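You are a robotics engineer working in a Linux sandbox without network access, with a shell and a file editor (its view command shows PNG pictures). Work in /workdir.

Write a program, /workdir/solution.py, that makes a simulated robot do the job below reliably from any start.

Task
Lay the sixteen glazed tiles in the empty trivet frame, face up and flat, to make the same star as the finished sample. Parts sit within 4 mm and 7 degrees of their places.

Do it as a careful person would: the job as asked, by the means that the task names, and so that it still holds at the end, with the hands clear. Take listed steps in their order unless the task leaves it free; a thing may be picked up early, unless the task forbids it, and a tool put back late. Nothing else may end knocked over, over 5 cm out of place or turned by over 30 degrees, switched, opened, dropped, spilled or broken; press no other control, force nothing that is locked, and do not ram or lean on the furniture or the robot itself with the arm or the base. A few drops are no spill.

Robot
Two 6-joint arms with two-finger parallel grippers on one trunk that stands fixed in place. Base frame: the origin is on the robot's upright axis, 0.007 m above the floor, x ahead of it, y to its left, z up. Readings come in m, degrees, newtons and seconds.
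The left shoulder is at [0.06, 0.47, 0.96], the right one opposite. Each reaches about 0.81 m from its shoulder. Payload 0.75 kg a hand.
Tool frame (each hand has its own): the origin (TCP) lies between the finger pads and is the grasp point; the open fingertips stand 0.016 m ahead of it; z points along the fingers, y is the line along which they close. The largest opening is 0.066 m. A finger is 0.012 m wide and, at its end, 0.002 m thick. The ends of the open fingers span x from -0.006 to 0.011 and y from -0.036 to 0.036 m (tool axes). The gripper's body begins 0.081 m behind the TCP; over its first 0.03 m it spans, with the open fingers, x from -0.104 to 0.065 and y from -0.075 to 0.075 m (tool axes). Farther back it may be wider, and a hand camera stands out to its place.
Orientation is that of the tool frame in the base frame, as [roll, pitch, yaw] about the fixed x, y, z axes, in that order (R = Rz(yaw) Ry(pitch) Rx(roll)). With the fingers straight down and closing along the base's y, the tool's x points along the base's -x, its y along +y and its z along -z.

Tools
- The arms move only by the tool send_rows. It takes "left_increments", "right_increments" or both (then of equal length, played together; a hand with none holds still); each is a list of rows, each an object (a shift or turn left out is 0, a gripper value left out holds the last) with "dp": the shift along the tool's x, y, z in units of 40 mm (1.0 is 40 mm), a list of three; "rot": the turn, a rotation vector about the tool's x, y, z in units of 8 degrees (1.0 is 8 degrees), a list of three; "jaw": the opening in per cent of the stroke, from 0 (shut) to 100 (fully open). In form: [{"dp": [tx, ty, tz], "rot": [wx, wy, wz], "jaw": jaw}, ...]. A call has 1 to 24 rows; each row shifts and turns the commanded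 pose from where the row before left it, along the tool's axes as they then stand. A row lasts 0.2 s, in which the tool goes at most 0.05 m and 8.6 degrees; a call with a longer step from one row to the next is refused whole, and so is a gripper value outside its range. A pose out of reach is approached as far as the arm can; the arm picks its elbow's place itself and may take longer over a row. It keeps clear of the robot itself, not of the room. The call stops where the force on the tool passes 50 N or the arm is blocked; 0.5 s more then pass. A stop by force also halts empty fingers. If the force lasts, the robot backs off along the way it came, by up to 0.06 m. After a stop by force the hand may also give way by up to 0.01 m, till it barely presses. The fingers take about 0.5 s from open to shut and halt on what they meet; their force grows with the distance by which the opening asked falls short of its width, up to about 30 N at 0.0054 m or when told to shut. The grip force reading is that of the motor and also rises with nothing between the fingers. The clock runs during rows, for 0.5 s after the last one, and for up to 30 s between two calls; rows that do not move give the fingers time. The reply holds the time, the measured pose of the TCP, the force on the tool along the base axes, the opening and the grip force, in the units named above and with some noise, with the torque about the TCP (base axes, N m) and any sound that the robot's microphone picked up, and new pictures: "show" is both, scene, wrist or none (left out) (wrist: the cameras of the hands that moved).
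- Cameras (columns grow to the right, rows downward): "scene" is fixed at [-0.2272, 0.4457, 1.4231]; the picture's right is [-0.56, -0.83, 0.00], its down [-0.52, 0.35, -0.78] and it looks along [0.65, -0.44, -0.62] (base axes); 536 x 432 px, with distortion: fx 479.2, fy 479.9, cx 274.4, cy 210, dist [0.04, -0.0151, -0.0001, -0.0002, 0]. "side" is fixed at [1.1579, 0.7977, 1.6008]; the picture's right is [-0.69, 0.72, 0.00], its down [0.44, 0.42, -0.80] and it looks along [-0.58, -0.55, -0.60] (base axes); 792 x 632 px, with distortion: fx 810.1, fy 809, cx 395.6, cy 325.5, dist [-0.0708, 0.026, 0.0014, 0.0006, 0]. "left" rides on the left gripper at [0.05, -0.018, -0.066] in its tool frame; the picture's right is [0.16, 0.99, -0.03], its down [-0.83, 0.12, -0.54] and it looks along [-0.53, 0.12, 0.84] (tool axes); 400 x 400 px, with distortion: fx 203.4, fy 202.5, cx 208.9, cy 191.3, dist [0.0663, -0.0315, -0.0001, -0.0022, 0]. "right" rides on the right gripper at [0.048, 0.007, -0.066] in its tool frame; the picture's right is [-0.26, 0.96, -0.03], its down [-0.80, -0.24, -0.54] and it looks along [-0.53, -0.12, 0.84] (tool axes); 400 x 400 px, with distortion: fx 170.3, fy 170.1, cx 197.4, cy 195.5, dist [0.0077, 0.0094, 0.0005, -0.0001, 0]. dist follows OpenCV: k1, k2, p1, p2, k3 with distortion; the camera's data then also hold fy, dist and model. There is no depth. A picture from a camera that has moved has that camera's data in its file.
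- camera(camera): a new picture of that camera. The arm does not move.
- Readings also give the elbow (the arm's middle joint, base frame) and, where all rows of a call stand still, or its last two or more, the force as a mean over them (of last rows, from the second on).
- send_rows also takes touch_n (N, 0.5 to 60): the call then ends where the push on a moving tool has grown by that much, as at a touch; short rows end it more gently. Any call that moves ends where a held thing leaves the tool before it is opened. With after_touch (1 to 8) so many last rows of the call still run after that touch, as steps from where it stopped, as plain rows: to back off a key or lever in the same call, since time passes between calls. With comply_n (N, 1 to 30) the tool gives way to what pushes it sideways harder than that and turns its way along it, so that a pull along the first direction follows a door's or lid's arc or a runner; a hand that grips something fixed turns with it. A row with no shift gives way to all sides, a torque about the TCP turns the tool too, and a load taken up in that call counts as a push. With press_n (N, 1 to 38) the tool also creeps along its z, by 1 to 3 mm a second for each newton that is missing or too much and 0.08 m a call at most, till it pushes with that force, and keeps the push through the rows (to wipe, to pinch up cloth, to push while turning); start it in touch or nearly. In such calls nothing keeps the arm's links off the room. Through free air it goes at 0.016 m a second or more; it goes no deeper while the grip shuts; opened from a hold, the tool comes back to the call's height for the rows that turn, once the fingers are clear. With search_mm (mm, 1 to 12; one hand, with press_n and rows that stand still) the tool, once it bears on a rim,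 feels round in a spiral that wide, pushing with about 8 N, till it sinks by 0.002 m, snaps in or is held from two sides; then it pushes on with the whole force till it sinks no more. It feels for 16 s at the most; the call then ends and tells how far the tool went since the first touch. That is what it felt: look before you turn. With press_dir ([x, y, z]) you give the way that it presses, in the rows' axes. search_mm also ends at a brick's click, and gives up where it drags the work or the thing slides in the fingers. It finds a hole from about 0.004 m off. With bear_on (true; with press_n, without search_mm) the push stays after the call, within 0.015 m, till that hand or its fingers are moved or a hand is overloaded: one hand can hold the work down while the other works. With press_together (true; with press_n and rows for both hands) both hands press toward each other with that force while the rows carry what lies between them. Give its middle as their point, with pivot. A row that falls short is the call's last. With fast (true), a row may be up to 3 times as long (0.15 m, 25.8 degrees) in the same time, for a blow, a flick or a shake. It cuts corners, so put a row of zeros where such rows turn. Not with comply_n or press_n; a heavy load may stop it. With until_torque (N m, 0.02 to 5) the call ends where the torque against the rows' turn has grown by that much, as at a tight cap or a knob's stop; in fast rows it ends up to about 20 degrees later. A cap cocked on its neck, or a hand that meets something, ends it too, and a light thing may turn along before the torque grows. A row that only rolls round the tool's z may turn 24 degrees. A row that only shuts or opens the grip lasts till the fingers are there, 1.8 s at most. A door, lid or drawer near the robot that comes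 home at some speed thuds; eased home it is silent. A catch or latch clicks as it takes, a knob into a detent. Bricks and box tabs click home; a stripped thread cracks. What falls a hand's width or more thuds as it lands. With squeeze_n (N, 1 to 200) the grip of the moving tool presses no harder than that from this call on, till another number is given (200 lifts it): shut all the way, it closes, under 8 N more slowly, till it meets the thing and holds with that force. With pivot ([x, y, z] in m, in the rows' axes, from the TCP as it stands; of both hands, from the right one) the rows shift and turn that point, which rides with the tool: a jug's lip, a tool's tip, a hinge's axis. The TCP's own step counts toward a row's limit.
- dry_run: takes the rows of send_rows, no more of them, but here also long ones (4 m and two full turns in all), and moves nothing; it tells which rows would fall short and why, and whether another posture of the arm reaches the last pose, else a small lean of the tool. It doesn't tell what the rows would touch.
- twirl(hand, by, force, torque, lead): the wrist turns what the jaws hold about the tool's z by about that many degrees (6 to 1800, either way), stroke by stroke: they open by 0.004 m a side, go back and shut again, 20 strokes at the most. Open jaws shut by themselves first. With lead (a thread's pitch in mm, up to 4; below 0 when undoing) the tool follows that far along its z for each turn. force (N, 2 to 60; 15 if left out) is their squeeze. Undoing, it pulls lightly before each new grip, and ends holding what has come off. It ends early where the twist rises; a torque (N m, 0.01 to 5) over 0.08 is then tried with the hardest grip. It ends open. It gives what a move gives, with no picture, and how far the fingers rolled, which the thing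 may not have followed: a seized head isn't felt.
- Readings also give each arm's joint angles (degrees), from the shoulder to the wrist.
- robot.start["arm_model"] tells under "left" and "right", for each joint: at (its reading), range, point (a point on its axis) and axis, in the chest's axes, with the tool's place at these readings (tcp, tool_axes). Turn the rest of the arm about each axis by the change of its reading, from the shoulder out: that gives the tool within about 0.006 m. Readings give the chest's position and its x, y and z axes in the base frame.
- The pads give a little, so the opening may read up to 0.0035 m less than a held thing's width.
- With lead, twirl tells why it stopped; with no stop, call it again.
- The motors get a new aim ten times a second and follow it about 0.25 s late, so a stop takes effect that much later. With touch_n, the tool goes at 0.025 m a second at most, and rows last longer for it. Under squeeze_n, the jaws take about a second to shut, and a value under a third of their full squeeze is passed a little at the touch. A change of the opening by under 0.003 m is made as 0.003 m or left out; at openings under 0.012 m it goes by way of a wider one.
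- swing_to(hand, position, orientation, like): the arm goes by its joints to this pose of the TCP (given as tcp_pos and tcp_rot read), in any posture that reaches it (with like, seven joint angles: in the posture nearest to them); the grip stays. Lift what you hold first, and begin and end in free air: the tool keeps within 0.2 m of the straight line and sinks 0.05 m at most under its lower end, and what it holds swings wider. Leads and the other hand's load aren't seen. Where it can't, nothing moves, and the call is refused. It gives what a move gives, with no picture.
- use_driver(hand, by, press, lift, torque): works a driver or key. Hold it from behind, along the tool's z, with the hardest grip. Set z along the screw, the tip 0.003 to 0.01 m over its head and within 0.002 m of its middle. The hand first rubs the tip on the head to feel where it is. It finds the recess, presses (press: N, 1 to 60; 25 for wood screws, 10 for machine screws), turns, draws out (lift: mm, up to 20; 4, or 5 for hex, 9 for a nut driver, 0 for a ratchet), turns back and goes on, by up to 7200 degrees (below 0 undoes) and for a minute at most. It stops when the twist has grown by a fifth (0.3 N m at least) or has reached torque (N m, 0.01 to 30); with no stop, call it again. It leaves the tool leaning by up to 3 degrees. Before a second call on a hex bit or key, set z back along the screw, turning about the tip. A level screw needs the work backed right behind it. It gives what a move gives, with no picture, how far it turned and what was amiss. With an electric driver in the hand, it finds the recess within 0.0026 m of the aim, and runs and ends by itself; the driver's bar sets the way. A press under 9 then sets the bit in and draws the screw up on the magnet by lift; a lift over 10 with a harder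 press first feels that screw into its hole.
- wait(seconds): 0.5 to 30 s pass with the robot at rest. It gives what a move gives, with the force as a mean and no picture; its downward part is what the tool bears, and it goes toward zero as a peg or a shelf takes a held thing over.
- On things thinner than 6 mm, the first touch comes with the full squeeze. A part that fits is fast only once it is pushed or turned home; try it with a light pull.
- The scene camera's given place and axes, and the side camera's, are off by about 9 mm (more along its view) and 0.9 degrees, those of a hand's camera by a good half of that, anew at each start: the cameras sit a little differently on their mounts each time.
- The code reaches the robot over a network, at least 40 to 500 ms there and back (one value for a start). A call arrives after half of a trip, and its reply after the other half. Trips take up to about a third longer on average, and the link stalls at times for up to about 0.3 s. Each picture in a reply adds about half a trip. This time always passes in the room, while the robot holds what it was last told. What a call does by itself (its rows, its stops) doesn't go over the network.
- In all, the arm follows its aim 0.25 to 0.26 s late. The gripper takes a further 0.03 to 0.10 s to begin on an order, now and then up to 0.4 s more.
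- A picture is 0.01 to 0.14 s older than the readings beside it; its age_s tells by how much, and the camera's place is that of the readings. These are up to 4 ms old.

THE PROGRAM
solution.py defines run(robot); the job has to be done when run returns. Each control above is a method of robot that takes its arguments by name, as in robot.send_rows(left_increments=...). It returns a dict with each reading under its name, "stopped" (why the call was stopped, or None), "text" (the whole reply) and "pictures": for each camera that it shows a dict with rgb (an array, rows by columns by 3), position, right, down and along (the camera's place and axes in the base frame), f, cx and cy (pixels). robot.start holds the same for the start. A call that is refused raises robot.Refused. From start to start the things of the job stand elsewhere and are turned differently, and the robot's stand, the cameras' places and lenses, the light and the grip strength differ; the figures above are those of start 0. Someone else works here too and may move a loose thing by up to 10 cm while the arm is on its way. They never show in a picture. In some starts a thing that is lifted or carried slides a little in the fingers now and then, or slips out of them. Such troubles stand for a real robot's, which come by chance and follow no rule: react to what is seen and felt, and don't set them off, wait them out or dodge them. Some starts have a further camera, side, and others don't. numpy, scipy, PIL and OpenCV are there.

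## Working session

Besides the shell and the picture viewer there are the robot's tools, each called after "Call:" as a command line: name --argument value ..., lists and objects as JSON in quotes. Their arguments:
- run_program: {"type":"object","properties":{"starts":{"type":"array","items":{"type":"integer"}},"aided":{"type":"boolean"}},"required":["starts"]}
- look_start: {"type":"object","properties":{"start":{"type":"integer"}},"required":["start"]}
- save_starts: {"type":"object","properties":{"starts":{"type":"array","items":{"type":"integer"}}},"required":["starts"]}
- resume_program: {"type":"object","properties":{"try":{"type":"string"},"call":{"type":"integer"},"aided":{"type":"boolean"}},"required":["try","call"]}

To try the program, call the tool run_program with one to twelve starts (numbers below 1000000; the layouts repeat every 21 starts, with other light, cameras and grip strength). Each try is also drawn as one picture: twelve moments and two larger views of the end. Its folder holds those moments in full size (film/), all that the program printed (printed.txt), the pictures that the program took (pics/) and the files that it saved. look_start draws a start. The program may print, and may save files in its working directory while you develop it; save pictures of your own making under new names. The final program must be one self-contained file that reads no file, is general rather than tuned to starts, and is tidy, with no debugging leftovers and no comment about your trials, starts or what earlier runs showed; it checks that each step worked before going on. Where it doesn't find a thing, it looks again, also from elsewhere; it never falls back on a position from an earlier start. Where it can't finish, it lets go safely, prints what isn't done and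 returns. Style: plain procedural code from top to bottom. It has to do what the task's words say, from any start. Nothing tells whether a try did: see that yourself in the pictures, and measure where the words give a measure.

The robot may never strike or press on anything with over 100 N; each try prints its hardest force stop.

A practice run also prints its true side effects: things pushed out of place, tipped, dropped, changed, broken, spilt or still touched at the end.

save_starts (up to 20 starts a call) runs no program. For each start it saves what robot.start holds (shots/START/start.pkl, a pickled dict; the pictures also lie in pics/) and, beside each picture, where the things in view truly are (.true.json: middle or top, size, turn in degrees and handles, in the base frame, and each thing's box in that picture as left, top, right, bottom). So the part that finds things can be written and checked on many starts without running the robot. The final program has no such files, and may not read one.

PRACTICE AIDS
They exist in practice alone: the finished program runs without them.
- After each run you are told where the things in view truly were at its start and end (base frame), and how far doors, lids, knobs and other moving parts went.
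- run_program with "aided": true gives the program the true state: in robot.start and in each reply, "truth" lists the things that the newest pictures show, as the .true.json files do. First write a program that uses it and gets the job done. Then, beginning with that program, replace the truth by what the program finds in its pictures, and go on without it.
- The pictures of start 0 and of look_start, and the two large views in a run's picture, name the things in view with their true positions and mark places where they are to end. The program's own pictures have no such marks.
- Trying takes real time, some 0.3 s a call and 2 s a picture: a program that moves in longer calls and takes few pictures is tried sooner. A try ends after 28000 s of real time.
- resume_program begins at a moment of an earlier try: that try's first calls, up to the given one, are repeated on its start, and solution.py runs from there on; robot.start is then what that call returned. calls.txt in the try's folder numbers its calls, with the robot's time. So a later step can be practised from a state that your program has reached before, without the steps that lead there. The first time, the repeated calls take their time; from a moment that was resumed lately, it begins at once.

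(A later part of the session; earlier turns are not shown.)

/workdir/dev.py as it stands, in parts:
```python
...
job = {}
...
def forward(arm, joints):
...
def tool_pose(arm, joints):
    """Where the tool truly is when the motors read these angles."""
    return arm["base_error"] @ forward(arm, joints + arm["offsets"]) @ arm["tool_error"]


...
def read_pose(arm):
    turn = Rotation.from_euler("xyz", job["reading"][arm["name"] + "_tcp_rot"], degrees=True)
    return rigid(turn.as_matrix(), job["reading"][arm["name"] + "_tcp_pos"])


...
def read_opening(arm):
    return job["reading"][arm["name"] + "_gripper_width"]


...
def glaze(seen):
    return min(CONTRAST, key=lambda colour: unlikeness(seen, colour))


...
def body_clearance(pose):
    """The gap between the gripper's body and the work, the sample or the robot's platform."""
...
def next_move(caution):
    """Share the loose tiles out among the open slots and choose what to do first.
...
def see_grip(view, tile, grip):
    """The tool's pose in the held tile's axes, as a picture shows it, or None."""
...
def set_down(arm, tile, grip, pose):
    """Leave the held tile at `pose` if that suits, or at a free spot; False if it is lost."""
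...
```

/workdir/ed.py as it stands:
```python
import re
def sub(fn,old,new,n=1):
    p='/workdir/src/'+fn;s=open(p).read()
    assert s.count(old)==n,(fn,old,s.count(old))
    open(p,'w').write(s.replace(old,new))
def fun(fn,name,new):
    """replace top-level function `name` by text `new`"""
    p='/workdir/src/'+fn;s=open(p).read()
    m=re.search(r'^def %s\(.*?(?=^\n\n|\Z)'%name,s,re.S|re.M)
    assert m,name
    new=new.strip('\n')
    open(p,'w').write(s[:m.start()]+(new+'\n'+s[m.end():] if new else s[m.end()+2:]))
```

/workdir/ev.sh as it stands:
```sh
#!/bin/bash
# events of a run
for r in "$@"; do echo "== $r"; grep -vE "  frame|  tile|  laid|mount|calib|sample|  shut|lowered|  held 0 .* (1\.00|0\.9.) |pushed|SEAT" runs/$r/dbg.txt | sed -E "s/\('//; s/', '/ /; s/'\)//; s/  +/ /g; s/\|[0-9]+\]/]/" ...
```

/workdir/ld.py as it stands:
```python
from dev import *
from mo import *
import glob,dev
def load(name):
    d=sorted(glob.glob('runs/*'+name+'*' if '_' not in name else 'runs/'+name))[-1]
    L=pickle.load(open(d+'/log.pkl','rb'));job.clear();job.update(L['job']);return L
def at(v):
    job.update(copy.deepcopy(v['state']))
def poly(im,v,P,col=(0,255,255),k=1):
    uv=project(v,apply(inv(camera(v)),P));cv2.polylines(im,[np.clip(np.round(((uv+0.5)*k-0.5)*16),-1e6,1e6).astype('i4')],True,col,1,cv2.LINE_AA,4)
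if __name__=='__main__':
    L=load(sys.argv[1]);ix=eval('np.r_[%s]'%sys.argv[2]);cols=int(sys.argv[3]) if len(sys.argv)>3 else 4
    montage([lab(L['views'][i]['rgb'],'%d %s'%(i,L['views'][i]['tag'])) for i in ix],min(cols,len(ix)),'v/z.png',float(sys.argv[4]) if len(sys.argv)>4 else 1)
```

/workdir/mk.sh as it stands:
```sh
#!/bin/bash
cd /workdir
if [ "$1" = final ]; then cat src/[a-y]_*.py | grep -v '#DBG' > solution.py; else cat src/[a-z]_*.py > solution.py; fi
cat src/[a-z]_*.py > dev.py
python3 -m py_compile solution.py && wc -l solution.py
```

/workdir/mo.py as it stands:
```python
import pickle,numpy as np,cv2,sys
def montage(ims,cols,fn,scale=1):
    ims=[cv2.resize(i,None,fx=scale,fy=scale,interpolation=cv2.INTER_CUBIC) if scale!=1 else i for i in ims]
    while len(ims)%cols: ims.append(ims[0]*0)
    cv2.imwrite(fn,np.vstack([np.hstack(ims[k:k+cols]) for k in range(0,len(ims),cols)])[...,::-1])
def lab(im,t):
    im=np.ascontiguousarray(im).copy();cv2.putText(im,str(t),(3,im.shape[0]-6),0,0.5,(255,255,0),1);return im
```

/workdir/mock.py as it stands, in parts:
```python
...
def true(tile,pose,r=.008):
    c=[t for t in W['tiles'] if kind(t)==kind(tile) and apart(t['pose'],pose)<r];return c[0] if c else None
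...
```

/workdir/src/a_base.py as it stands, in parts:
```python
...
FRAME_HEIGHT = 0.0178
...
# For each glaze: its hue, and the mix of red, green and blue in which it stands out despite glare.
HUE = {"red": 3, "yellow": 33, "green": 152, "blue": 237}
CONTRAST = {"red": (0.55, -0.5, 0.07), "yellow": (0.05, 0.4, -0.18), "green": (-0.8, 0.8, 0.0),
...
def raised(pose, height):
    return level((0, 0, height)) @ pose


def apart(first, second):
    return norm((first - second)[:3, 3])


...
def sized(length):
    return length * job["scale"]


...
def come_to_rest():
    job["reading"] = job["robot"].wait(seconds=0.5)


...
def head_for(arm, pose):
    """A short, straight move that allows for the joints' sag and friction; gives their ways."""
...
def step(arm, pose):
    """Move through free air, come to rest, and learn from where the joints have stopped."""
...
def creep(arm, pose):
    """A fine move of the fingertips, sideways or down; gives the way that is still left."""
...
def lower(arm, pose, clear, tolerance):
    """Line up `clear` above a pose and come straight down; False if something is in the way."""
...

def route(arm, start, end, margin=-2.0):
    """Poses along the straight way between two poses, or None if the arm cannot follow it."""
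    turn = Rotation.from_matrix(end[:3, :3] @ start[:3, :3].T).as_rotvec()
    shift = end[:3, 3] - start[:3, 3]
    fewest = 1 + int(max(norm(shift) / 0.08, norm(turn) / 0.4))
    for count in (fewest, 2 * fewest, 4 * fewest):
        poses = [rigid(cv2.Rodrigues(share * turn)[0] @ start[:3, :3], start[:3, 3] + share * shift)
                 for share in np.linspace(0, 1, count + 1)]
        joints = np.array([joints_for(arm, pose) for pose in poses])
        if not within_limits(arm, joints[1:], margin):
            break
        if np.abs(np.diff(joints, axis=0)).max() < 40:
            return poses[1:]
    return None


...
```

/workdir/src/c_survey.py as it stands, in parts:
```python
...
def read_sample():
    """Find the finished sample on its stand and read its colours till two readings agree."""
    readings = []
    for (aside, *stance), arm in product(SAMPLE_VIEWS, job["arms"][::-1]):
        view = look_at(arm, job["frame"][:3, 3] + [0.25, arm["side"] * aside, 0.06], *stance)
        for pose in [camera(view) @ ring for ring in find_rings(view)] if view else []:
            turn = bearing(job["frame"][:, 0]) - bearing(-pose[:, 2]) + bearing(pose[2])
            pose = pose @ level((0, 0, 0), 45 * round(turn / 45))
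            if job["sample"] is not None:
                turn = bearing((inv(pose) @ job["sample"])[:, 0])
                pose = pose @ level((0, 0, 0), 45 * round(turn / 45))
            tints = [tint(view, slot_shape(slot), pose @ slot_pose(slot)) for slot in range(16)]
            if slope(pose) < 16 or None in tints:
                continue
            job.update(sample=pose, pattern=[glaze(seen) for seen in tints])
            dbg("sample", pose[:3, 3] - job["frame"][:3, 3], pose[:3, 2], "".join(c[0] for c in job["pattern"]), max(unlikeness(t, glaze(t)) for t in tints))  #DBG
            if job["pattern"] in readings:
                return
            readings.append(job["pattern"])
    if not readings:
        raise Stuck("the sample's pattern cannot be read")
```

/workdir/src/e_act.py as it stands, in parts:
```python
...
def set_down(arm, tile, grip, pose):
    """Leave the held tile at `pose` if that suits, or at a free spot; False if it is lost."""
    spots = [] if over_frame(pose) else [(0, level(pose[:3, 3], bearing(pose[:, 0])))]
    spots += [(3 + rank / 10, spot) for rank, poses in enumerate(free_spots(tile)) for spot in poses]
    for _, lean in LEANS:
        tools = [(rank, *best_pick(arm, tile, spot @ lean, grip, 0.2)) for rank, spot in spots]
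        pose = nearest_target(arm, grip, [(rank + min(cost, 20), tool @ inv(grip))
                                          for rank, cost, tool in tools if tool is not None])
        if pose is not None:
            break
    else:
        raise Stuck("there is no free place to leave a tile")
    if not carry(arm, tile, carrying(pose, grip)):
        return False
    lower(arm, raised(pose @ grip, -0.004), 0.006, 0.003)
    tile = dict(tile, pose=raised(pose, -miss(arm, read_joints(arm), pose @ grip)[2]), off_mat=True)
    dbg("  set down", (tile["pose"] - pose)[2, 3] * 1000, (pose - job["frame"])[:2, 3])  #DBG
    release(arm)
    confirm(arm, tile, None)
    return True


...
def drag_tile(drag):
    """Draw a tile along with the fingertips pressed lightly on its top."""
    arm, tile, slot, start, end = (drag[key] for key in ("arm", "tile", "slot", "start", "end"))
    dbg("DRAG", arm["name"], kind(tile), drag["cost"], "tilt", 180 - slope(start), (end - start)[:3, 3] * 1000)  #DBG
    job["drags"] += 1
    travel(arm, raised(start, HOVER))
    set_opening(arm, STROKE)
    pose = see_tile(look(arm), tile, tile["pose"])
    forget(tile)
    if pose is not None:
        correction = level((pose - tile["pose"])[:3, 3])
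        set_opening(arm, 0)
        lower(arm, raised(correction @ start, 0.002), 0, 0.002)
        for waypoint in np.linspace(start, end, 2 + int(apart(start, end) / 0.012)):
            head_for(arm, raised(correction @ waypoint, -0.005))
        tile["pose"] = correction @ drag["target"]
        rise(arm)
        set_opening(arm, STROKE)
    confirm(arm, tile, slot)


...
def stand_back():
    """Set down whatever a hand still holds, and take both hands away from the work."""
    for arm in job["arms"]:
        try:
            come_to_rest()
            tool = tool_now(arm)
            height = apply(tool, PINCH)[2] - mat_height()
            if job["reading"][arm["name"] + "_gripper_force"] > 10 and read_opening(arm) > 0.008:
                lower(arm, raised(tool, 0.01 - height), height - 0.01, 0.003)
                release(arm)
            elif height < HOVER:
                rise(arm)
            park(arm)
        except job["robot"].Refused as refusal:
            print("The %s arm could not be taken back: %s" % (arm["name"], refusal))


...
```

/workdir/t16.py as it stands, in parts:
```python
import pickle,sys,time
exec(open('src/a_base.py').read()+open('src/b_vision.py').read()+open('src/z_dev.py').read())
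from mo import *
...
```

View /workdir/start0/pics/000_side.png

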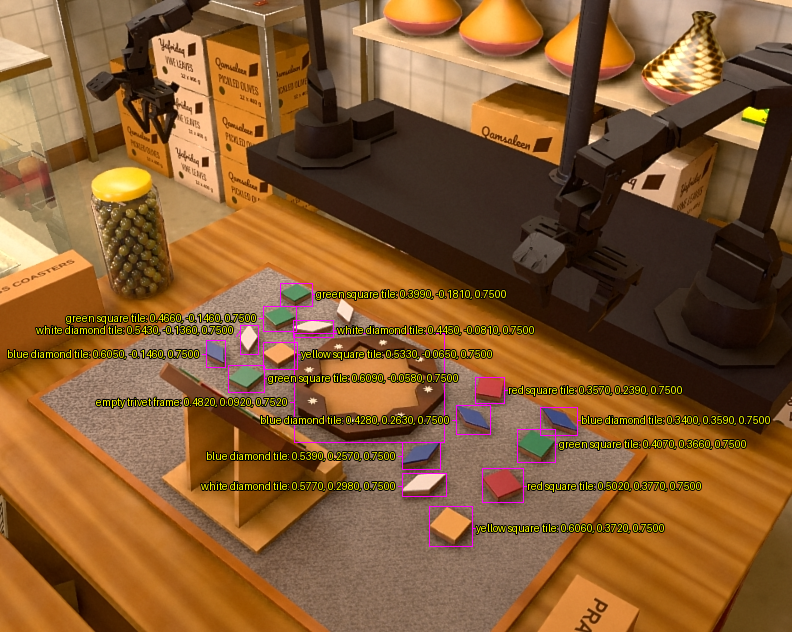

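```bash
cd /workdir && ls shots runs/018_start4 | head -60; python3 -c "
import json
d=json.load(open('shots/0/pics/000_scene.true.json'));print(json.dumps(d)[:2500])"
```

```text
runs/018_start4:
calls.txt
dbg.txt
film
film.png
log.pkl
pics
printed.txt
solution.py

shots:
0
1
10
11
12
13
14
15
16
17
18
19
2
20
3
4
5
6
7
8
9
{"time_s": 0.0, "things": [{"name": "empty trivet frame", "centre": [0.482, 0.092, 0.752], "size": [0.247, 0.247, 0.018], "yaw": -60.0, "tilt": 0, "foot_top_z": [0.743, 0.76], "box": [171, 194, 283, 271]}, {"name": "green square tile", "centre": [0.466, -0.146, 0.75], "size": [0.057, 0.057, 0.014], "yaw": -53.0, "tilt": 0, "foot_top_z": [0.743, 0.756], "box": [309, 187, 332, 204]}, {"name": "red square tile", "centre": [0.357, 0.239, 0.75], "size": [0.057, 0.057, 0.014], "yaw": -15.0, "tilt": 0, "foot_top_z": [0.743, 0.756], "box": [178, 284, 209, 309]}, {"name": "green square tile", "centre": [0.407, 0.366, 0.75], "size": [0.057, 0.057, 0.014], "yaw": -129.0, "tilt": 0, "foot_top_z": [0.743, 0.756], "box": [101, 295, 134, 323]}, {"name": "yellow square tile", "centre": [0.533, -0.065, 0.75], "size": [0.057, 0.057, 0.014], "yaw": 134.0, "tilt": 0, "foot_top_z": [0.743, 0.756], "box": [264, 185, 287, 203]}, {"name": "green square tile", "centre": [0.609, -0.058, 0.75], "size": [0.057, 0.057, 0.014], "yaw": 145.0, "tilt": 0, "foot_top_z": [0.743, 0.756], "box": [244, 171, 267, 188]}, {"name": "red square tile", "centre": [0.502, 0.377, 0.75], "size": [0.057, 0.057, 0.014], "yaw": -64.0, "tilt": 0, "foot_top_z": [0.743, 0.756], "box": [82, 269, 106, 291]}, {"name": "green square tile", "centre": [0.399, -0.181, 0.75], "size": [0.057, 0.057, 0.014], "yaw": 45.0, "tilt": 0, "foot_top_z": [0.743, 0.756], "box": [338, 195, 363, 214]}, {"name": "yellow square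 tile", "centre": [0.606, 0.372, 0.75], "size": [0.057, 0.057, 0.014], "yaw": -39.0, "tilt": 0, "foot_top_z": [0.743, 0.756], "box": [67, 237, 94, 260]}, {"name": "blue diamond tile", "centre": [0.428, 0.263, 0.75], "size": [0.069, 0.03, 0.014], "yaw": -94.0, "tilt": 0, "foot_top_z": [0.743, 0.756], "box": [148, 269, 183, 287]}, {"name": "white diamond tile", "centre": [0.543, -0.136, 0.75], "size": [0.069, 0.03, 0.014], "yaw": -129.0, "tilt": 0, "foot_top_z": [0.743, 0.756], "box": [283, 176, 311, 187]}, {"name": "blue diamond tile", "centre": [0.605, -0.146, 0.75], "size": [0.069, 0.03, 0.014], "yaw": 77.0, "tilt": 0, "foot_top_z": [0.743, 0.756], "box": [273, 163, 299, 174]}, {"name": "white diamond tile", "centre": [0.445, -0.081, 0.75], "size": [0.069, 0.03, 0.014], "yaw": 142.0, "tilt": 0, "foot_top_z": [0.743, 0.756], "box": [296, 199, 310, 221]}, {"name": "blue diamond tile", "centre": [0.34, 0.359, 0.75], "size": [0.069, 0.03, 0.014], "yaw": 86.0, "tilt": 0, "foot_top_z": [0.743, 0.756], "box": [114, 
```

```bash
cd /workdir && cat > e.py <<'EOF'
from ed import *
sub('a_base.py','HUE = {"red": 3, "yellow": 33, "green": 152, "blue": 237}','HUE = {"red": 2, "yellow": 32, "green": 148, "blue": 237}')
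sub('a_base.py','''def route(arm, start, end, margin=-2.0):''','''def touch_down(arm, pose):
    """Feel down from just above a pose till the hand or its load bears on something."""
    step(arm, raised(pose, 0.012))
    for height in np.arange(0.006, -0.018, -0.003):
        if creep(arm, raised(pose, height))[2] < -0.002 and height < 0:
            return


def route(arm, start, end, margin=-2.0):''')
sub('e_act.py','''    lower(arm, raised(pose @ grip, -0.004), 0.006, 0.003)
''','''    touch_down(arm, pose @ grip)
''')
sub('e_act.py','''                lower(arm, raised(tool, 0.01 - height), height - 0.01, 0.003)
''','''                touch_down(arm, raised(tool, sized(FRAME_HEIGHT) - height))
''')
sub('e_act.py','''        for waypoint in np.linspace(start, end, 2 + int(apart(start, end) / 0.012)):
            head_for(arm, raised(correction @ waypoint, -0.005))
''','''        creep(arm, raised(correction @ start, -0.005))
        for waypoint in np.linspace(start, end, 2 + int(apart(start, end) / 0.012))[1:]:
            head_for(arm, raised(correction @ waypoint, -0.005))
        come_to_rest()
''')
sub('c_survey.py','pattern=[glaze(seen) for seen in tints]','pattern=[glaze(0.88 * seen) for seen in tints]')
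EOF
grep -c touch_down src/a_base.py; python3 e.py && ./mk.sh
```

```text
0
1676 solution.py
```

```bash
cd /workdir && cat > e.py <<'EOF'
from ed import *
sub('a_base.py','''[2] < -0.002 and height < 0:''','''[2] < -0.003:''')
sub('a_base.py','''    for height in np.arange(0.006, -0.018, -0.003):''','''    for height in np.arange(0.008, -0.018, -0.003):''')
EOF
python3 e.py && ./mk.sh
```

```text
1676 solution.py
```

Call:
run_program --starts '[5,11,12,13]'

```text
start 5: the program ran to its end; ended at 1323 s after 1304 calls; force stops 0; side effects: none; picture: runs/020_start5/film.png
truly, at the start (base frame, m): empty trivet frame middle [0.49, -0.063, 0.752], turned -68.0 degrees; green square tile middle [0.506, -0.24, 0.75], turned 155.0 degrees; red square tile middle [0.682, 0.164, 0.75], turned 160.0 degrees; green square tile middle [0.448, 0.115, 0.75], turned 55.0 degrees; yellow square tile middle [0.6, -0.274, 0.75], turned -168.0 degrees; green square tile middle [0.411, -0.299, 0.75], turned 102.0 degrees; red square tile middle [0.533, 0.197, 0.75], turned -114.0 degrees; green square tile middle [0.341, -0.309, 0.75], turned -97.0 degrees; yellow square tile middle [0.61, 0.161, 0.75], turned -132.0 degrees; blue diamond tile middle [0.464, 0.221, 0.75], turned 68.0 degrees; white diamond tile middle [0.469, -0.327, 0.75], turned 6.0 degrees; blue diamond tile middle [0.673, 0.092, 0.75], turned 154.0 degrees; white diamond tile middle [0.45, -0.232, 0.75], turned 81.0 degrees; blue diamond tile middle [0.555, -0.335, 0.75], turned -128.0 degrees; white diamond tile middle [0.53, 0.12, 0.75], turned -99.0 degrees; blue diamond tile middle [0.589, 0.09, 0.75], turned -130.0 degrees
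truly, at the end (base frame, m): empty trivet frame middle [0.49, -0.063, 0.752], turned -68.0 degrees; green square tile middle [0.438, -0.114, 0.758], turned 135.0 degrees; red square tile middle [0.562, -0.063, 0.758], turned 0.0 degrees; green square tile middle [0.44, -0.011, 0.758], turned 45.0 degrees; yellow square tile middle [0.49, -0.135, 0.758], turned 180.0 degrees; green square tile middle [0.541, -0.011, 0.758], turned 133.0 degrees; red square tile middle [0.417, -0.062, 0.758], turned 180.0 degrees; green square tile middle [0.541, -0.114, 0.758], turned 45.0 degrees; yellow square tile middle [0.49, 0.01, 0.758], turned -180.0 degrees; blue diamond tile middle [0.504, -0.099, 0.758], turned -68.0 degrees; white diamond tile middle [0.474, -0.099, 0.758], turned -113.0 degrees; blue diamond tile middle [0.475, -0.025, 0.758], turned 113.0 degrees; white diamond tile middle [0.454, -0.047, 0.758], turned 157.0 degrees; blue diamond tile middle [0.454, -0.077, 0.758], turned 23.0 degrees; white diamond tile middle [0.505, -0.026, 0.758], turned -113.0 degrees; blue diamond tile middle [0.526, -0.048, 0.758], turned 22.0 degrees
All sixteen tiles are laid.
real 1189 s, cpu 43 s, 128 views

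start 11: the program ran to its end; ended at 1205 s after 1040 calls; force stops 0; side effects: none; picture: runs/020_start11/film.png
truly, at the start (base frame, m): empty trivet frame middle [0.545, 0.024, 0.763], turned -51.0 degrees; green square tile middle [0.669, 0.303, 0.761], turned -20.0 degrees; red square tile middle [0.508, 0.287, 0.761], turned 124.0 degrees; green square tile middle [0.413, 0.218, 0.761], turned -38.0 degrees; yellow square tile middle [0.613, 0.285, 0.761], turned -31.0 degrees; green square tile middle [0.674, -0.128, 0.761], turned -88.0 degrees; red square tile middle [0.503, -0.216, 0.761], turned 126.0 degrees; green square tile middle [0.435, -0.21, 0.761], turned 106.0 degrees; yellow square tile middle [0.602, -0.123, 0.761], turned 167.0 degrees; blue diamond tile middle [0.523, 0.217, 0.761], turned -39.0 degrees; white diamond tile middle [0.58, -0.253, 0.761], turned -82.0 degrees; blue diamond tile middle [0.668, 0.204, 0.761], turned -97.0 degrees; white diamond tile middle [0.529, -0.124, 0.761], turned 178.0 degrees; blue diamond tile middle [0.432, 0.314, 0.761], turned 74.0 degrees; white diamond tile middle [0.598, 0.218, 0.761], turned -145.0 degrees; blue diamond tile middle [0.661, -0.217, 0.761], turned 0.0 degrees
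truly, at the end (base frame, m): empty trivet frame middle [0.545, 0.024, 0.763], turned -51.0 degrees; green square tile middle [0.577, 0.084, 0.768], turned -28.0 degrees; red square tile middle [0.611, 0.044, 0.768], turned 17.0 degrees; green square tile middle [0.484, 0.057, 0.768], turned 60.0 degrees; yellow square tile middle [0.525, 0.09, 0.768], turned -73.0 degrees; green square tile middle [0.512, -0.037, 0.768], turned -28.0 degrees; red square tile middle [0.479, 0.004, 0.768], turned 106.0 degrees; green square tile middle [0.606, -0.01, 0.768], turned 151.0 degrees; yellow square tile middle [0.564, -0.042, 0.768], turned -164.0 degrees; blue diamond tile middle [0.522, 0.053, 0.768], turned -52.0 degrees; white diamond tile middle [0.541, -0.014, 0.768], turned -97.0 degrees; blue diamond tile middle [0.567, -0.004, 0.768], turned 129.0 degrees; white diamond tile middle [0.507, 0.028, 0.768], turned 174.0 degrees; blue diamond tile middle [0.574, 0.048, 0.768], turned 40.0 degrees; white diamond tile middle [0.582, 0.019, 0.768], turned 174.0 degrees; blue diamond tile middle [0.516, 0.0, 0.768], turned 40.0 degrees
All sixteen tiles are laid.
real 1080 s, cpu 38 s, 121 views

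start 12: the program ran to its end; ended at 1420 s after 1452 calls; force stops 0; side effects: none; picture: runs/020_start12/film.png
truly, at the start (base frame, m): empty trivet frame middle [0.544, -0.035, 0.766], turned -79.0 degrees; green square tile middle [0.716, 0.17, 0.764], turned -10.0 degrees; red square tile middle [0.652, 0.194, 0.764], turned 169.0 degrees; green square tile middle [0.546, 0.206, 0.764], turned -153.0 degrees; yellow square tile middle [0.46, 0.149, 0.764], turned -152.0 degrees; green square tile middle [0.623, -0.25, 0.764], turned -118.0 degrees; red square tile middle [0.471, -0.275, 0.764], turned 75.0 degrees; green square tile middle [0.571, -0.21, 0.764], turned -161.0 degrees; yellow square tile middle [0.368, -0.269, 0.764], turned -79.0 degrees; blue diamond tile middle [0.462, 0.225, 0.764], turned 171.0 degrees; white diamond tile middle [0.601, 0.112, 0.764], turned -159.0 degrees; blue diamond tile middle [0.682, 0.108, 0.764], turned 138.0 degrees; white diamond tile middle [0.529, 0.146, 0.764], turned -9.0 degrees; blue diamond tile middle [0.383, -0.177, 0.764], turned -104.0 degrees; white diamond tile middle [0.483, -0.199, 0.764], turned 66.0 degrees; blue diamond tile middle [0.53, -0.328, 0.764], turned 168.0 degrees
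truly, at the end (base frame, m): empty trivet frame middle [0.543, -0.036, 0.766], turned -79.0 degrees; green square tile middle [0.506, 0.023, 0.772], turned -57.0 degrees; red square tile middle [0.475, -0.022, 0.772], turned 168.0 degrees; green square tile middle [0.602, 0.002, 0.772], turned -147.0 degrees; yellow square tile middle [0.558, 0.032, 0.772], turned -11.0 degrees; green square tile middle [0.581, -0.094, 0.772], turned -147.0 degrees; red square tile middle [0.612, -0.05, 0.772], turned 168.0 degrees; green square tile middle [0.485, -0.074, 0.772], turned -147.0 degrees; yellow square tile middle [0.528, -0.105, 0.772], turned 78.0 degrees; blue diamond tile middle [0.537, 0.001, 0.772], turned -79.0 degrees; white diamond tile middle [0.575, -0.057, 0.772], turned 144.0 degrees; blue diamond tile middle [0.55, -0.074, 0.772], turned 100.0 degrees; white diamond tile middle [0.512, -0.014, 0.772], turned -35.0 degrees; blue diamond tile middle [0.58, -0.029, 0.772], turned 10.0 degrees; white diamond tile middle [0.522, -0.066, 0.772], turned 55.0 degrees; blue diamond tile middle [0.506, -0.043, 0.772], turned -169.0 degrees
The left arm could not be taken back: it found no way there; nothing moved
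All sixteen tiles are laid.
real 1277 s, cpu 45 s, 145 views

start 13: the program ran to its end; ended at 1143 s after 1141 calls; force stops 0; side effects: none; picture: runs/020_start13/film.png
truly, at the start (base frame, m): empty trivet frame middle [0.473, -0.064, 0.753], turned -59.0 degrees; green square tile middle [0.52, -0.254, 0.751], turned 124.0 degrees; red square tile middle [0.496, 0.232, 0.751], turned 129.0 degrees; green square tile middle [0.441, -0.297, 0.751], turned 64.0 degrees; yellow square tile middle [0.677, 0.227, 0.751], turned -153.0 degrees; green square tile middle [0.616, 0.218, 0.751], turned -30.0 degrees; red square tile middle [0.328, -0.276, 0.751], turned -15.0 degrees; green square tile middle [0.414, 0.134, 0.751], turned -49.0 degrees; yellow square tile middle [0.608, -0.268, 0.751], turned 83.0 degrees; blue diamond tile middle [0.501, 0.154, 0.751], turned -104.0 degrees; white diamond tile middle [0.578, 0.114, 0.751], turned -166.0 degrees; blue diamond tile middle [0.685, 0.125, 0.751], turned -122.0 degrees; white diamond tile middle [0.426, -0.214, 0.751], turned -4.0 degrees; blue diamond tile middle [0.579, -0.319, 0.751], turned -87.0 degrees; white diamond tile middle [0.418, 0.241, 0.751], turned -130.0 degrees; blue diamond tile middle [0.495, -0.337, 0.751], turned 43.0 degrees
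truly, at the end (base frame, m): empty trivet frame middle [0.473, -0.064, 0.753], turned -59.0 degrees; green square tile middle [0.431, -0.12, 0.759], turned 144.0 degrees; red square tile middle [0.404, -0.075, 0.759], turned 9.0 degrees; green square tile middle [0.529, -0.105, 0.759], turned -126.0 degrees; yellow square tile middle [0.462, 0.005, 0.759], turned -171.0 degrees; green square tile middle [0.514, -0.008, 0.759], turned -36.0 degrees; red square tile middle [0.542, -0.052, 0.759], turned -171.0 degrees; green square tile middle [0.417, -0.023, 0.759], turned -36.0 degrees; yellow square tile middle [0.483, -0.133, 0.759], turned 99.0 degrees; blue diamond tile middle [0.453, -0.031, 0.759], turned -59.0 degrees; white diamond tile middle [0.437, -0.055, 0.759], turned 166.0 degrees; blue diamond tile middle [0.505, -0.045, 0.759], turned -149.0 degrees; white diamond tile middle [0.463, -0.101, 0.759], turned -104.0 degrees; blue diamond tile middle [0.493, -0.097, 0.759], turned -58.0 degrees; white diamond tile middle [0.481, -0.027, 0.759], turned -103.0 degrees; blue diamond tile middle [0.441, -0.083, 0.759], turned -149.0 degrees
All sixteen tiles are laid.
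real 1042 s, cpu 41 s, 122 views
```

```bash
cd /workdir && ./ev.sh 020_start5 020_start11 020_start12 020_start13 | grep -vE "^\[[0-9]+\] (MOVE.*slot [0-9]|in )" ; tail -12 runs/020_start12/calls.txt | cut -c1-400
```

```text
== 020_start5
[24] found 16 Counter()
[29] DRAG left square red 1.54 tilt 30.00 [-10. 17.32 0. ]
[31] MOVE left square red slot None cost 1.50 tilt 34.00
[33] set down -8.96 [-0.19 0.05]
[44] PUSH right square green 3 0.29 tilt 24.00 [ 0.68 -0.68 0. 0. 0. 1.02]
[55] PUSH right square green 3 0.29 tilt 24.00 [ 0.81 -0.81 0. 0. 0. 1.21]
[71] PUSH right square green 15 0.33 tilt 30.00 [ 1. -1. 0. 0. 0. -0.55]
[77] PUSH right square green 15 0.32 tilt 30.00 [ 1.01 -1.01 0. 0. 0. -0.28]
[78] DRAG left diamond blue 1.30 tilt 24.00 [-15.32 12.86 0. ]
[80] PUSH right square green 15 0.33 tilt 30.00 [ 0.96 -0.96 0. 0. 0. -0.35]
[81] MOVE left diamond blue slot None cost 9.50 tilt 18.00
[83] PUSH right square green 15 0.32 tilt 30.00 [ 0.97 -0.97 0. 0. 0. -0.18]
[84] MOVE left diamond blue slot None cost 11.45 tilt 18.00
[86] set down -9.08 [-0.17 0.13]
[87] PUSH right square green 15 0.32 tilt 30.00 [ 0.97 -0.97 0. 0. 0. -0.22]
[88] PUSH right square green 15 0.33 tilt 30.00 [ 0.96 -0.96 0. 0. 0. -0.57]
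[106] held 0 [ 0.83 -0.58 -0.32 -0.34 0.52 0.32] 0.87 -0.44 0.42
[114] PUSH right diamond blue 14 0.18 tilt 12.00 [ 0.55 1.33 0. 0. 0. -0.75]
[127] worst 3 0.29
== 020_start11
[24] found 16 Counter()
[29] PUSH right square green 15 0.46 tilt 34.00 [ 1.16 1.16 0. 0. 0. -0.52]
[35] DRAG right square yellow 0.90 tilt 24.00 [ 6.95 -39.39 0. ]
[37] TRACK square yellow [ 0.61 -0.16 0.77]
[40] stray 83 [ 0.98 4.48 61.15 -15.24 12.83] [ 0.98 4.56 61.15 -15.24 12.76]
[45] PUSH left square red 1 0.37 tilt 34.00 [ 0.73 -0.73 0. 0. 0. -1.2 ]
[71] DRAG left diamond blue 1.15 tilt 30.00 [-18.79 6.84 0. ]
[73] MOVE left diamond blue slot None cost 4.68 tilt 30.00
[75] set down -9.02 [-0.2 0. ]
[96] PUSH left diamond white 12 0.32 tilt 30.00 [ 0.61 1.47 0. 0. 0. -2.04]
[120] worst 14 0.25
== 020_start12
[24] found 16 Counter()
[24] DRAG left square green 2.66 tilt 42.00 [-37.59 -13.68 0. ]
[31] PUSH left square green 1 0.54 tilt 34.00 [ 1.15 -1.15 0. 0. 0. 0.71]
[33] not there 0.00
[33] TRACK square red [ 0.48 -0.28 0.77]
[36] stray 47 [ 1. 1.05 45.15 -35.85 13.64] [ 1. 1.14 45.16 -35.84 13.81]
[41] PUSH right square red 15 0.38 tilt 30.00 [ 1.8 1.8 0. 0. 0. -0.03]
[47] PUSH right square green 13 1.62 tilt 24.00 [ 1.17 -1.17 0. 0. 0. -0.17]
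[53] PUSH right square green 13 0.31 tilt 18.00 [ 1.16 1.16 0. 0. 0. -0.5 ]
[54] PUSH right square green 13 0.65 tilt 34.00 [ 0.93 -0.93 0. 0. 0. 1.13]
[55] PUSH right square green 13 0.72 tilt 30.00 [ 0.95 -0.95 0. 0. 0. 1.04]
[61] PUSH right square green 13 0.64 tilt 34.00 [ 0.89 -0.89 0. 0. 0. 1.2 ]
[62] PUSH right square green 13 0.65 tilt 34.00 [ 0.95 -0.95 0. 0. 0. 1.22]
[63] PUSH right square green 13 0.65 tilt 34.00 [ 0.93 -0.93 0. 0. 0. 1.19]
[64] PUSH right square green 13 0.65 tilt 34.00 [ 0.95 -0.95 0. 0. 0. 1.16]
[70] PUSH right square green 13 0.72 tilt 30.00 [ 1.19 -1.19 0. 0. 0. 1.44]
[81] MOVE left diamond white slot None cost 2.20 tilt 24.00
[83] set down -9.12 [-0.2 0.03]
[89] PUSH right diamond white 14 0.28 tilt 24.00 [ 0.53 1.27 0. 0. 0. -0.57]
[90] PUSH left diamond white 14 0.76 tilt 34.00 [ 0.45 -1.09 0. 0. 0. 2.59]
[91] DRAG left diamond blue 2.64 tilt 42.00 [-15.32 12.86 0. ]
[93] MOVE left diamond blue slot None cost 2.32 tilt 34.00
[95] MOVE left diamond blue slot None cost 4.35 tilt 34.00
[97] REFUSED =arm["name"], position=pose[:3, 3].tolist(), orientation=turn.tolist(),
 ^^^^^^^^^^^^^^^^^^^^^^^^^^^^^^^^^^^^^^^^^^^^^^^^^^^^^^^^^^^^^^^^^^^^^^^^^^^
 like=np.insert(joints, 2, 0.0).tolist())
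 ^^^^^^^^^^^^^^^^^^^^^^^^^^^^^^^^^^^^^^^^
 File "solution.py", line 1662, in f
 o = getattr(s.r, n)(**k); DEV['calls'] = DEV.getcalls', 0) + 1
 ~~~~~~~~~~~~^^
Refused: it found no way there; nothing moved

[97] SEARCH Counter({diamond blue: 1})
[97] SOUND ['heard: thud']
[118] PUSH right diamond white 6 0.27 tilt 24.00 [ 0.26 -0.62 0. 0. 0. 1.46]
[128] BLOCKED
[130] BLOCKED
[137] BLOCKED
[144] worst 12 0.31
== 020_start13
[24] found 16 Counter()
[29] PUSH right square green 3 0.28 tilt 24.00 [0.98 0.98 0. 0. 0. 0.07]
[35] PUSH right square red 1 0.27 tilt 24.00 [ 1.14 -1.14 0. 0. 0. 0.15]
[36] PUSH right square red 1 0.24 tilt 18.00 [1.19 1.19 0. 0. 0. 0.28]
[43] not there 0.03
[43] TRACK square green [ 0.44 -0.29 0.76]
[46] stray 79 [ 0.96 5.59 36.48 -34.56 13.31] [ 0.96 5.61 36.48 -34.56 13.34]
[51] PUSH right square green 3 0.27 tilt 24.00 [ 1.01 1.01 0. 0. 0. -0.64]
[72] DRAG left diamond blue 2.05 tilt 38.00 [-65.11 54.64 0. ]
[74] MOVE left diamond blue slot None cost 1.82 tilt 30.00
[76] set down -10.40 [-0.18 0.12]
[87] PUSH right square yellow 13 0.17 tilt 12.00 [1.09 1.09 0. 0. 0. 0.61]
[108] PUSH right square yellow 13 0.17 tilt 12.00 [0.93 0.93 0. 0. 0. 0. ]
[112] held 0 [ 0.14 -0.69 -0.27 -0.05 -0.71 -0.28] 0.81 -0.36 0.36
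[121] worst 1 0.30
1439 1405.2 s swing_to
1440 1406.3 s wait
1441 1406.3 s camera
1442 1408.9 s swing_to
1443 1411.6 s swing_to
1444 1412.4 s swing_to
1445 1413.5 s wait
1446 1415.1 s send_rows
1447 1415.1 s camera
1448 1416.5 s wait
1449 1417.6 s wait
1450 1420.2 s swing_to
```

View /workdir/runs/020_start12/film.png

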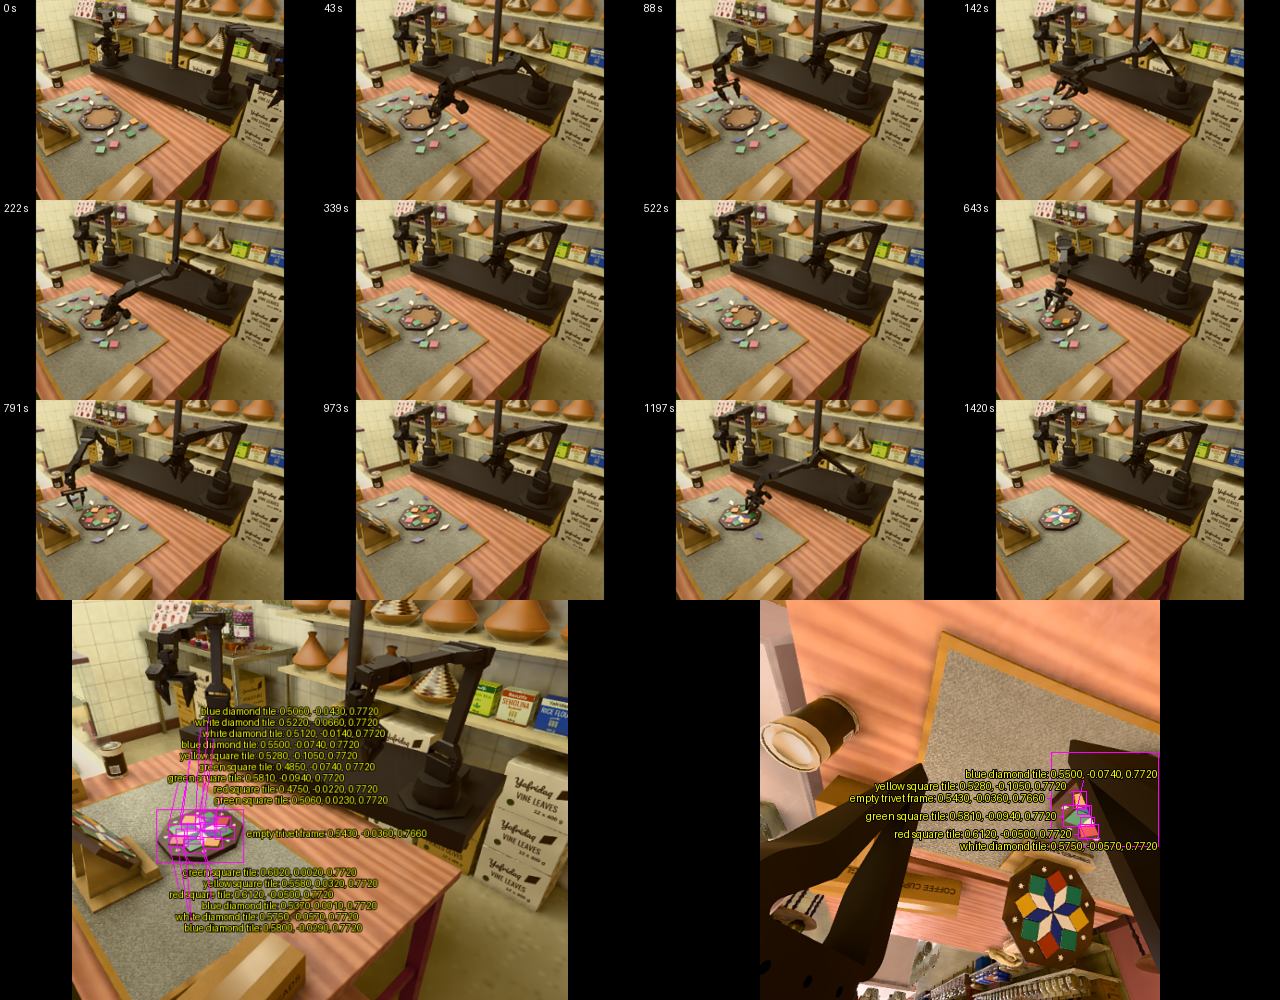

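```bash
cd /workdir && grep -nE "^\[(9[1-9]|10[0-3])\|" runs/020_start12/dbg.txt | cut -c1-220; sed -n '1000,1030p' runs/020_start12/calls.txt
```

```text
207:[91|980]   frame 6 0.07 [ 0.03 -0.4   0.06  0.08  0.11 -0.09]
208:[91|980]   laid 3:-0.3,-0.4,1.1 7:0.0,0.5,-0.4 11:0.5,-0.6,0.1 13:-0.1,0.0,0.2 14:-0.2,0.5,-1.0 15:-0.0,0.4,-0.5
209:[91|980] DRAG left ('diamond', 'blue') 2.64 tilt 42.00 [-15.32  12.86   0.  ]
210:[92|993]   lowered [-0.01 -0.12 -1.16] 0
211:[93|1003] MOVE left ('diamond', 'blue') slot None cost 2.32 tilt 34.00
212:[94|1007]   tile [-0.66  0.01  0.05  0.03  0.03 -0.25] 1.00 0.41 0.24
213:[95|1017] MOVE left ('diamond', 'blue') slot None cost 4.35 tilt 34.00
214:[96|1021]   tile [ 0.33 -0.32  0.04  0.01  0.    0.45] 1.00 0.36 0.25
215:[96|1030]   lowered [-0.73 -0.16  0.14] 0
216:[96|1031]   shut 26.70 27.88 27.60
217:[97|1035]   held 0 [-0.75  0.43 -0.1  -1.19 -0.46 -0.04] 1.00 -0.23 0.20
218:[97|1042] REFUSED =arm["name"], position=pose[:3, 3].tolist(), orientation=turn.tolist(),
231:[97|1044] SEARCH Counter({('diamond', 'blue'): 1})
232:[97|1049] SOUND ['heard: thud']
233:[98|1050] MOVE right ('diamond', 'blue') slot 0 cost 0.65 tilt 30.00
234:[99|1058]   tile [-0.1   1.02  0.05 -0.    0.08 -0.05] 1.00 0.23 0.25
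235:[99|1066]   lowered [-1.31 -1.2  -1.26] 0
236:[99|1067]   shut 26.70 27.88 27.90
237:[100|1071]   held 0 [-0.7   1.39 -0.26 -0.09  0.39  0.13] 0.97 -0.38 0.30
238:[101|1079]   held 0 [-0.65  0.07 -0.29  0.56 -2.35  0.09] 0.97 -0.43 0.30
239:[101|1079]   frame 5 0.10 [ 0.08  0.13 -0.29 -0.07 -0.04  0.04]
240:[101|1088]   lowered [ 0.03 -0.1  -0.16] 0
241:[102|1089]   held 0 [ 0.15  0.04 -0.07  0.39  0.36 -0.02] 1.00 -0.11 0.25
242:[102|1089]   in [ -0.28  -0.22  10.09  -3.25  -1.   179.92] lean 0 11.40
243:[103|1094]   frame 6 0.06 [ 0.02  0.35 -0.26 -0.08  0.02 -0.01]
244:[103|1094]   laid 0:0.2,0.2,-0.8 1:0.0,0.5,0.5 3:-0.2,-0.4,0.8 9:-0.8,-0.3,-0.1 15:0.1,0.4,-0.1
245:[103|1094] MOVE right ('diamond', 'white') slot 2 cost 0.69 tilt 34.00
1000 992.8 s swing_to
1001 993.9 s wait
1002 995.3 s send_rows
1003 995.3 s camera
1004 997.6 s swing_to
1005 998.6 s wait
1006 999.8 s send_rows
1007 999.8 s camera
1008 1000.7 s swing_to
1009 1001.8 s wait
1010 1002.6 s swing_to
1011 1003.6 s wait
1012 1004.5 s swing_to
1013 1005.5 s wait
1014 1006.3 s swing_to
1015 1007.2 s swing_to
1016 1008.2 s wait
1017 1008.3 s camera
1018 1010.4 s swing_to
1019 1011.5 s wait
1020 1012.5 s send_rows
1021 1012.5 s camera
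1022 1013.4 s swing_to
1023 1014.2 s swing_to
1024 1015.2 s wait
1025 1016.0 s swing_to
1026 1017.1 s wait
1027 1017.9 s swing_to
1028 1019.0 s wait
1029 1019.7 s swing_to
1030 1020.8 s wait
```

```bash
cd /workdir && grep -E "^\[(4[5-9]|5[0-6]|6[0-5]|70|71)\|" runs/020_start12/dbg.txt | grep -E "SEAT|laid|pushed|frame|MOVE" | cut -c1-200
```

```text
[45|349]   frame 4 0.04 [ 0.19  0.28 -0.08 -0.07  0.06 -0.11]
[47|365]   frame 5 0.10 [-0.31 -0.97 -0.25 -0.05  0.1  -0.16]
[47|365]   laid 1:-0.1,0.3,0.6 13:-1.8,0.3,0.1 15:0.3,0.1,0.1
[47|365] SEAT 13 [1.51 1.41] 0.47 0.47
[47|382]   pushed [ 0.42 -1.2   2.23  0.44 -1.02 -0.01]
[48|389]   frame 5 0.06 [-0.21  0.11 -0.11 -0.01 -0.02  0.11]
[48|389]   laid 1:-0.1,0.4,0.6 13:-1.6,-0.1,0.3 15:0.1,0.3,-0.2
[48|389] MOVE right ('square', 'yellow') slot 11 cost 0.49 tilt 30.00
[51|431]   frame 3 0.03 [ 0.15 -0.42  0.06 -0.09 -0.01 -0.11]
[53|445]   frame 4 0.04 [ 0.11  0.15 -0.29 -0.07  0.03  0.02]
[53|445]   laid 11:1.0,-0.4,0.2 13:-1.6,-0.4,0.4
[53|445] SEAT 13 [1.3  1.59] 0.59 0.59
[53|460]   pushed [-1.15 -1.31  2.13 -0.09 -0.3  -0.08]
[54|467]   frame 5 0.13 [-0.35  0.29 -0.29 -0.16  0.06  0.09]
[54|467]   laid 1:-0.2,0.4,0.7 11:1.0,-0.4,0.4 13:-0.9,0.7,-0.9 15:0.2,0.3,-0.1
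[54|467] SEAT 13 [0.83 1.47] 0.75 0.75
[54|485]   pushed [-1.34 -0.48  1.46 -0.74 -1.28 -0.55]
[55|492]   frame 6 0.05 [ 0.09 -0.31 -0.42 -0.1   0.04 -0.09]
[55|492]   laid 1:-0.0,0.3,0.6 11:0.6,-0.6,0.2 13:-0.8,0.9,-0.8 15:0.1,0.2,-0.2
[55|492] SEAT 13 [0.87 1.46] 0.73 0.73
[55|507]   pushed [-0.16 -0.82  0.63 -0.84 -1.26 -0.62]
[56|514]   frame 6 0.07 [ 0.18  0.15 -0.33 -0.08  0.07 -0.  ]
[56|514]   laid 1:-0.1,0.3,0.8 11:0.8,-0.5,-0.1 13:-0.7,0.8,-1.0 15:0.2,0.2,-0.4
[56|514] MOVE left ('square', 'yellow') slot 3 cost 2.34 tilt 18.00
[61|564]   frame 5 0.03 [ 0.06 -0.45  0.1   0.04  0.01 -0.03]
[61|564]   laid 1:0.2,0.8,0.2 3:-0.0,-0.5,0.8 11:0.3,-0.6,0.2 15:0.2,0.3,-0.6
[61|564] SEAT 13 [0.76 1.44] 0.78 0.78
[61|589]   pushed [ 2.59 -1.59 -0.71 -0.89 -1.07 -0.62]
[62|595]   frame 6 0.05 [-0.28  0.61 -0.28 -0.11  0.03 -0.04]
[62|595]   laid 1:0.1,0.3,0.5 11:0.7,-0.6,0.2 13:-0.8,0.9,-1.0 15:0.1,0.2,-0.1
[62|595] SEAT 13 [0.83 1.53] 0.77 0.77
[62|610]   pushed [ 2.55 -1.58 -1.23 -0.82 -1.18 -0.42]
[63|617]   frame 6 0.05 [ 0.11  0.04 -0.24 -0.09  0.04  0.02]
[63|617]   laid 1:0.1,0.2,0.1 11:0.7,-0.4,0.0 13:-0.8,0.9,-1.0 15:0.2,0.3,-0.2
[63|617] SEAT 13 [0.81 1.49] 0.77 0.77
[63|633]   pushed [ 1.46 -0.46 -0.01 -0.82 -0.79 -0.53]
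[64|640]   frame 6 0.05 [-0.05 -0.04 -0.26 -0.1   0.05  0.04]
[64|640]   laid 1:0.1,0.3,0.3 11:0.6,-0.7,0.3 13:-0.8,0.9,-1.0 15:0.1,0.2,-0.0
[64|640] SEAT 13 [0.85 1.52] 0.75 0.75
[65|654]   frame 6 0.03 [-0.02 -0.42 -0.32 -0.06 -0.01  0.02]
[65|654]   laid 1:0.1,0.3,0.7 11:0.7,-0.6,0.1 13:-0.8,0.9,-0.9 15:0.1,0.3,-0.2
[65|654] MOVE left ('square', 'green') slot 5 cost 1.25 tilt 38.00
[70|703]   frame 3 0.05 [ 0.12 -0.16 -0.13  0.01 -0.02  0.11]
[70|703]   laid 1:-0.0,0.7,-0.0 5:-0.1,-0.9,-0.6 13:-1.5,0.7,-1.2 15:-0.3,0.1,-1.0
[70|703] SEAT 13 [1.09 1.94] 0.75 0.75
[70|725]   pushed [-1.45 -0.82  1.77 -0.88 -1.37 -0.73]
[71|732]   frame 6 0.06 [-0.35  0.42 -0.58 -0.09  0.07 -0.05]
[71|732]   laid 1:0.1,0.3,0.6 11:0.8,-0.5,0.1 13:-0.6,0.7,-0.5 15:0.2,0.2,-0.2
[71|732] MOVE left ('square', 'red') slot 7 cost 0.65 tilt 30.00
```

```bash
cd /workdir && sed -n '1031,1052p' runs/020_start12/calls.txt; cat > t48.py <<'EOF'
from ld import *
import dev
L=load('020_start12');V=L['views']
at(V[95]); 
m=next_move(1.0); print(m['cost'],m['target'],m['arm']['name'])
v=V[97];at(v);arm=v['arm'];tile=m['tile']
job['arms']=[arm if a['name']==arm['name'] else a for a in job['arms']]
def setj(j):
    p=forward(arm,j);job['reading'][arm['name']+'_tcp_pos']=p[:3,3];job['reading'][arm['name']+'_tcp_rot']=Rotation.from_matrix(p[:3,:3]).as_euler('xyz',degrees=True);job['reading'][arm['name']+'_gripper_width']=v['opening']
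setj(v['joints']);arm['aim']=v['joints']
grip=see_grip(v,tile,m['grip'])
def sw(a,j): print('swing',j,forward(a,j)[:3,3],'clear %.3f'%body_clearance(tool_pose(a,j)));setj(j);a['aim']=j
dev.swing=sw;dev.come_to_rest=lambda:None
print(v['joints'],arm['offsets'])
try:set_down(arm,tile,grip,m['target'])
except Exception as e: print(repr(e))
EOF
python3 t48.py
```

```text
1031 1022.0 s send_rows
1032 1022.8 s swing_to
1033 1023.6 s swing_to
1034 1024.7 s wait
1035 1024.7 s camera
1036 1026.2 s swing_to
1037 1027.2 s swing_to
1038 1028.1 s swing_to
1039 1029.0 s swing_to
1040 1030.0 s swing_to
1041 1031.0 s wait
1042 1031.8 s swing_to
1043 1033.1 s wait
1044 1034.2 s wait
1045 1036.7 s swing_to
1046 1039.2 s swing_to
1047 1040.1 s swing_to
1048 1041.2 s wait
1049 1042.3 s send_rows
1050 1042.4 s camera
1051 1045.7 s swing_to
1052 1046.7 s swing_to
4.340967415366641 [[-0.87 -0.5   0.    0.35]
 [ 0.5  -0.87  0.   -0.01]
 [ 0.    0.    1.    0.77]
 [ 0.    0.    0.    1.  ]] left
[  34.07   63.08   39.57  -15.61   45.29 -162.75] [-1.5   0.13 -0.45  4.28 -0.11  2.71]
swing [  34.18   60.94   39.34  -15.68   45.12 -162.66] [0.66 0.11 0.84] clear 0.079
swing [  40.42   50.12   60.6   -25.12   37.03 -146.62] [0.6  0.08 0.84] clear 0.080
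swing [  40.54   48.13   60.37  -25.19   36.86 -146.53] [0.6  0.08 0.87] clear 0.101
swing [  47.39   44.22   72.63  -34.6    35.1  -129.75] [0.53 0.06 0.84] clear 0.081
swing [  47.5    42.34   72.4   -34.67   35.09 -129.66] [0.53 0.05 0.86] clear 0.097
swing [  55.05   40.63   79.96  -41.83   36.99 -114.44] [0.46 0.03 0.84] clear 0.079
swing [  63.19   40.57   83.59  -45.67   40.96 -102.03] [0.4  0.01 0.82] clear 0.066
swing [ 71.52  40.46  83.84 -46.49  46.52 -92.53] [ 0.33 -0.01  0.82] clear 0.014
swing [ 71.26  42.97  83.97 -48.28  44.3  -90.  ] [ 0.33 -0.01  0.8 ] clear 0.016
swing [ 71.66  43.7   84.61 -49.32  43.63 -88.21] [ 0.33 -0.01  0.79] clear 0.012
swing [ 71.24  43.95  84.81 -49.71  43.09 -88.03] [ 0.33 -0.01  0.79] clear 0.015
swing [ 71.58  44.49  83.68 -49.21  43.68 -88.43] [ 0.33 -0.02  0.79] clear 0.014
swing [ 71.23  44.66  85.07 -50.52  42.46 -86.93] [ 0.33 -0.01  0.78] clear 0.015
swing [ 71.58  45.22  83.8  -49.89  43.13 -87.49] [ 0.33 -0.01  0.78] clear 0.014
swing [ 71.24  45.41  85.1  -51.18  41.98 -86.04] [ 0.33 -0.01  0.77] clear 0.015
swing [ 71.59  45.97  83.76 -50.48  42.68 -86.68] [ 0.33 -0.01  0.77] clear 0.014
swing [ 71.25  46.18  85.02 -51.78  41.56 -85.22] [ 0.33 -0.01  0.77] clear 0.012
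swing [ 71.6   46.74  83.66 -51.04  42.27 -85.91] [ 0.33 -0.01  0.77] clear 0.012
KeyError('robot')
```

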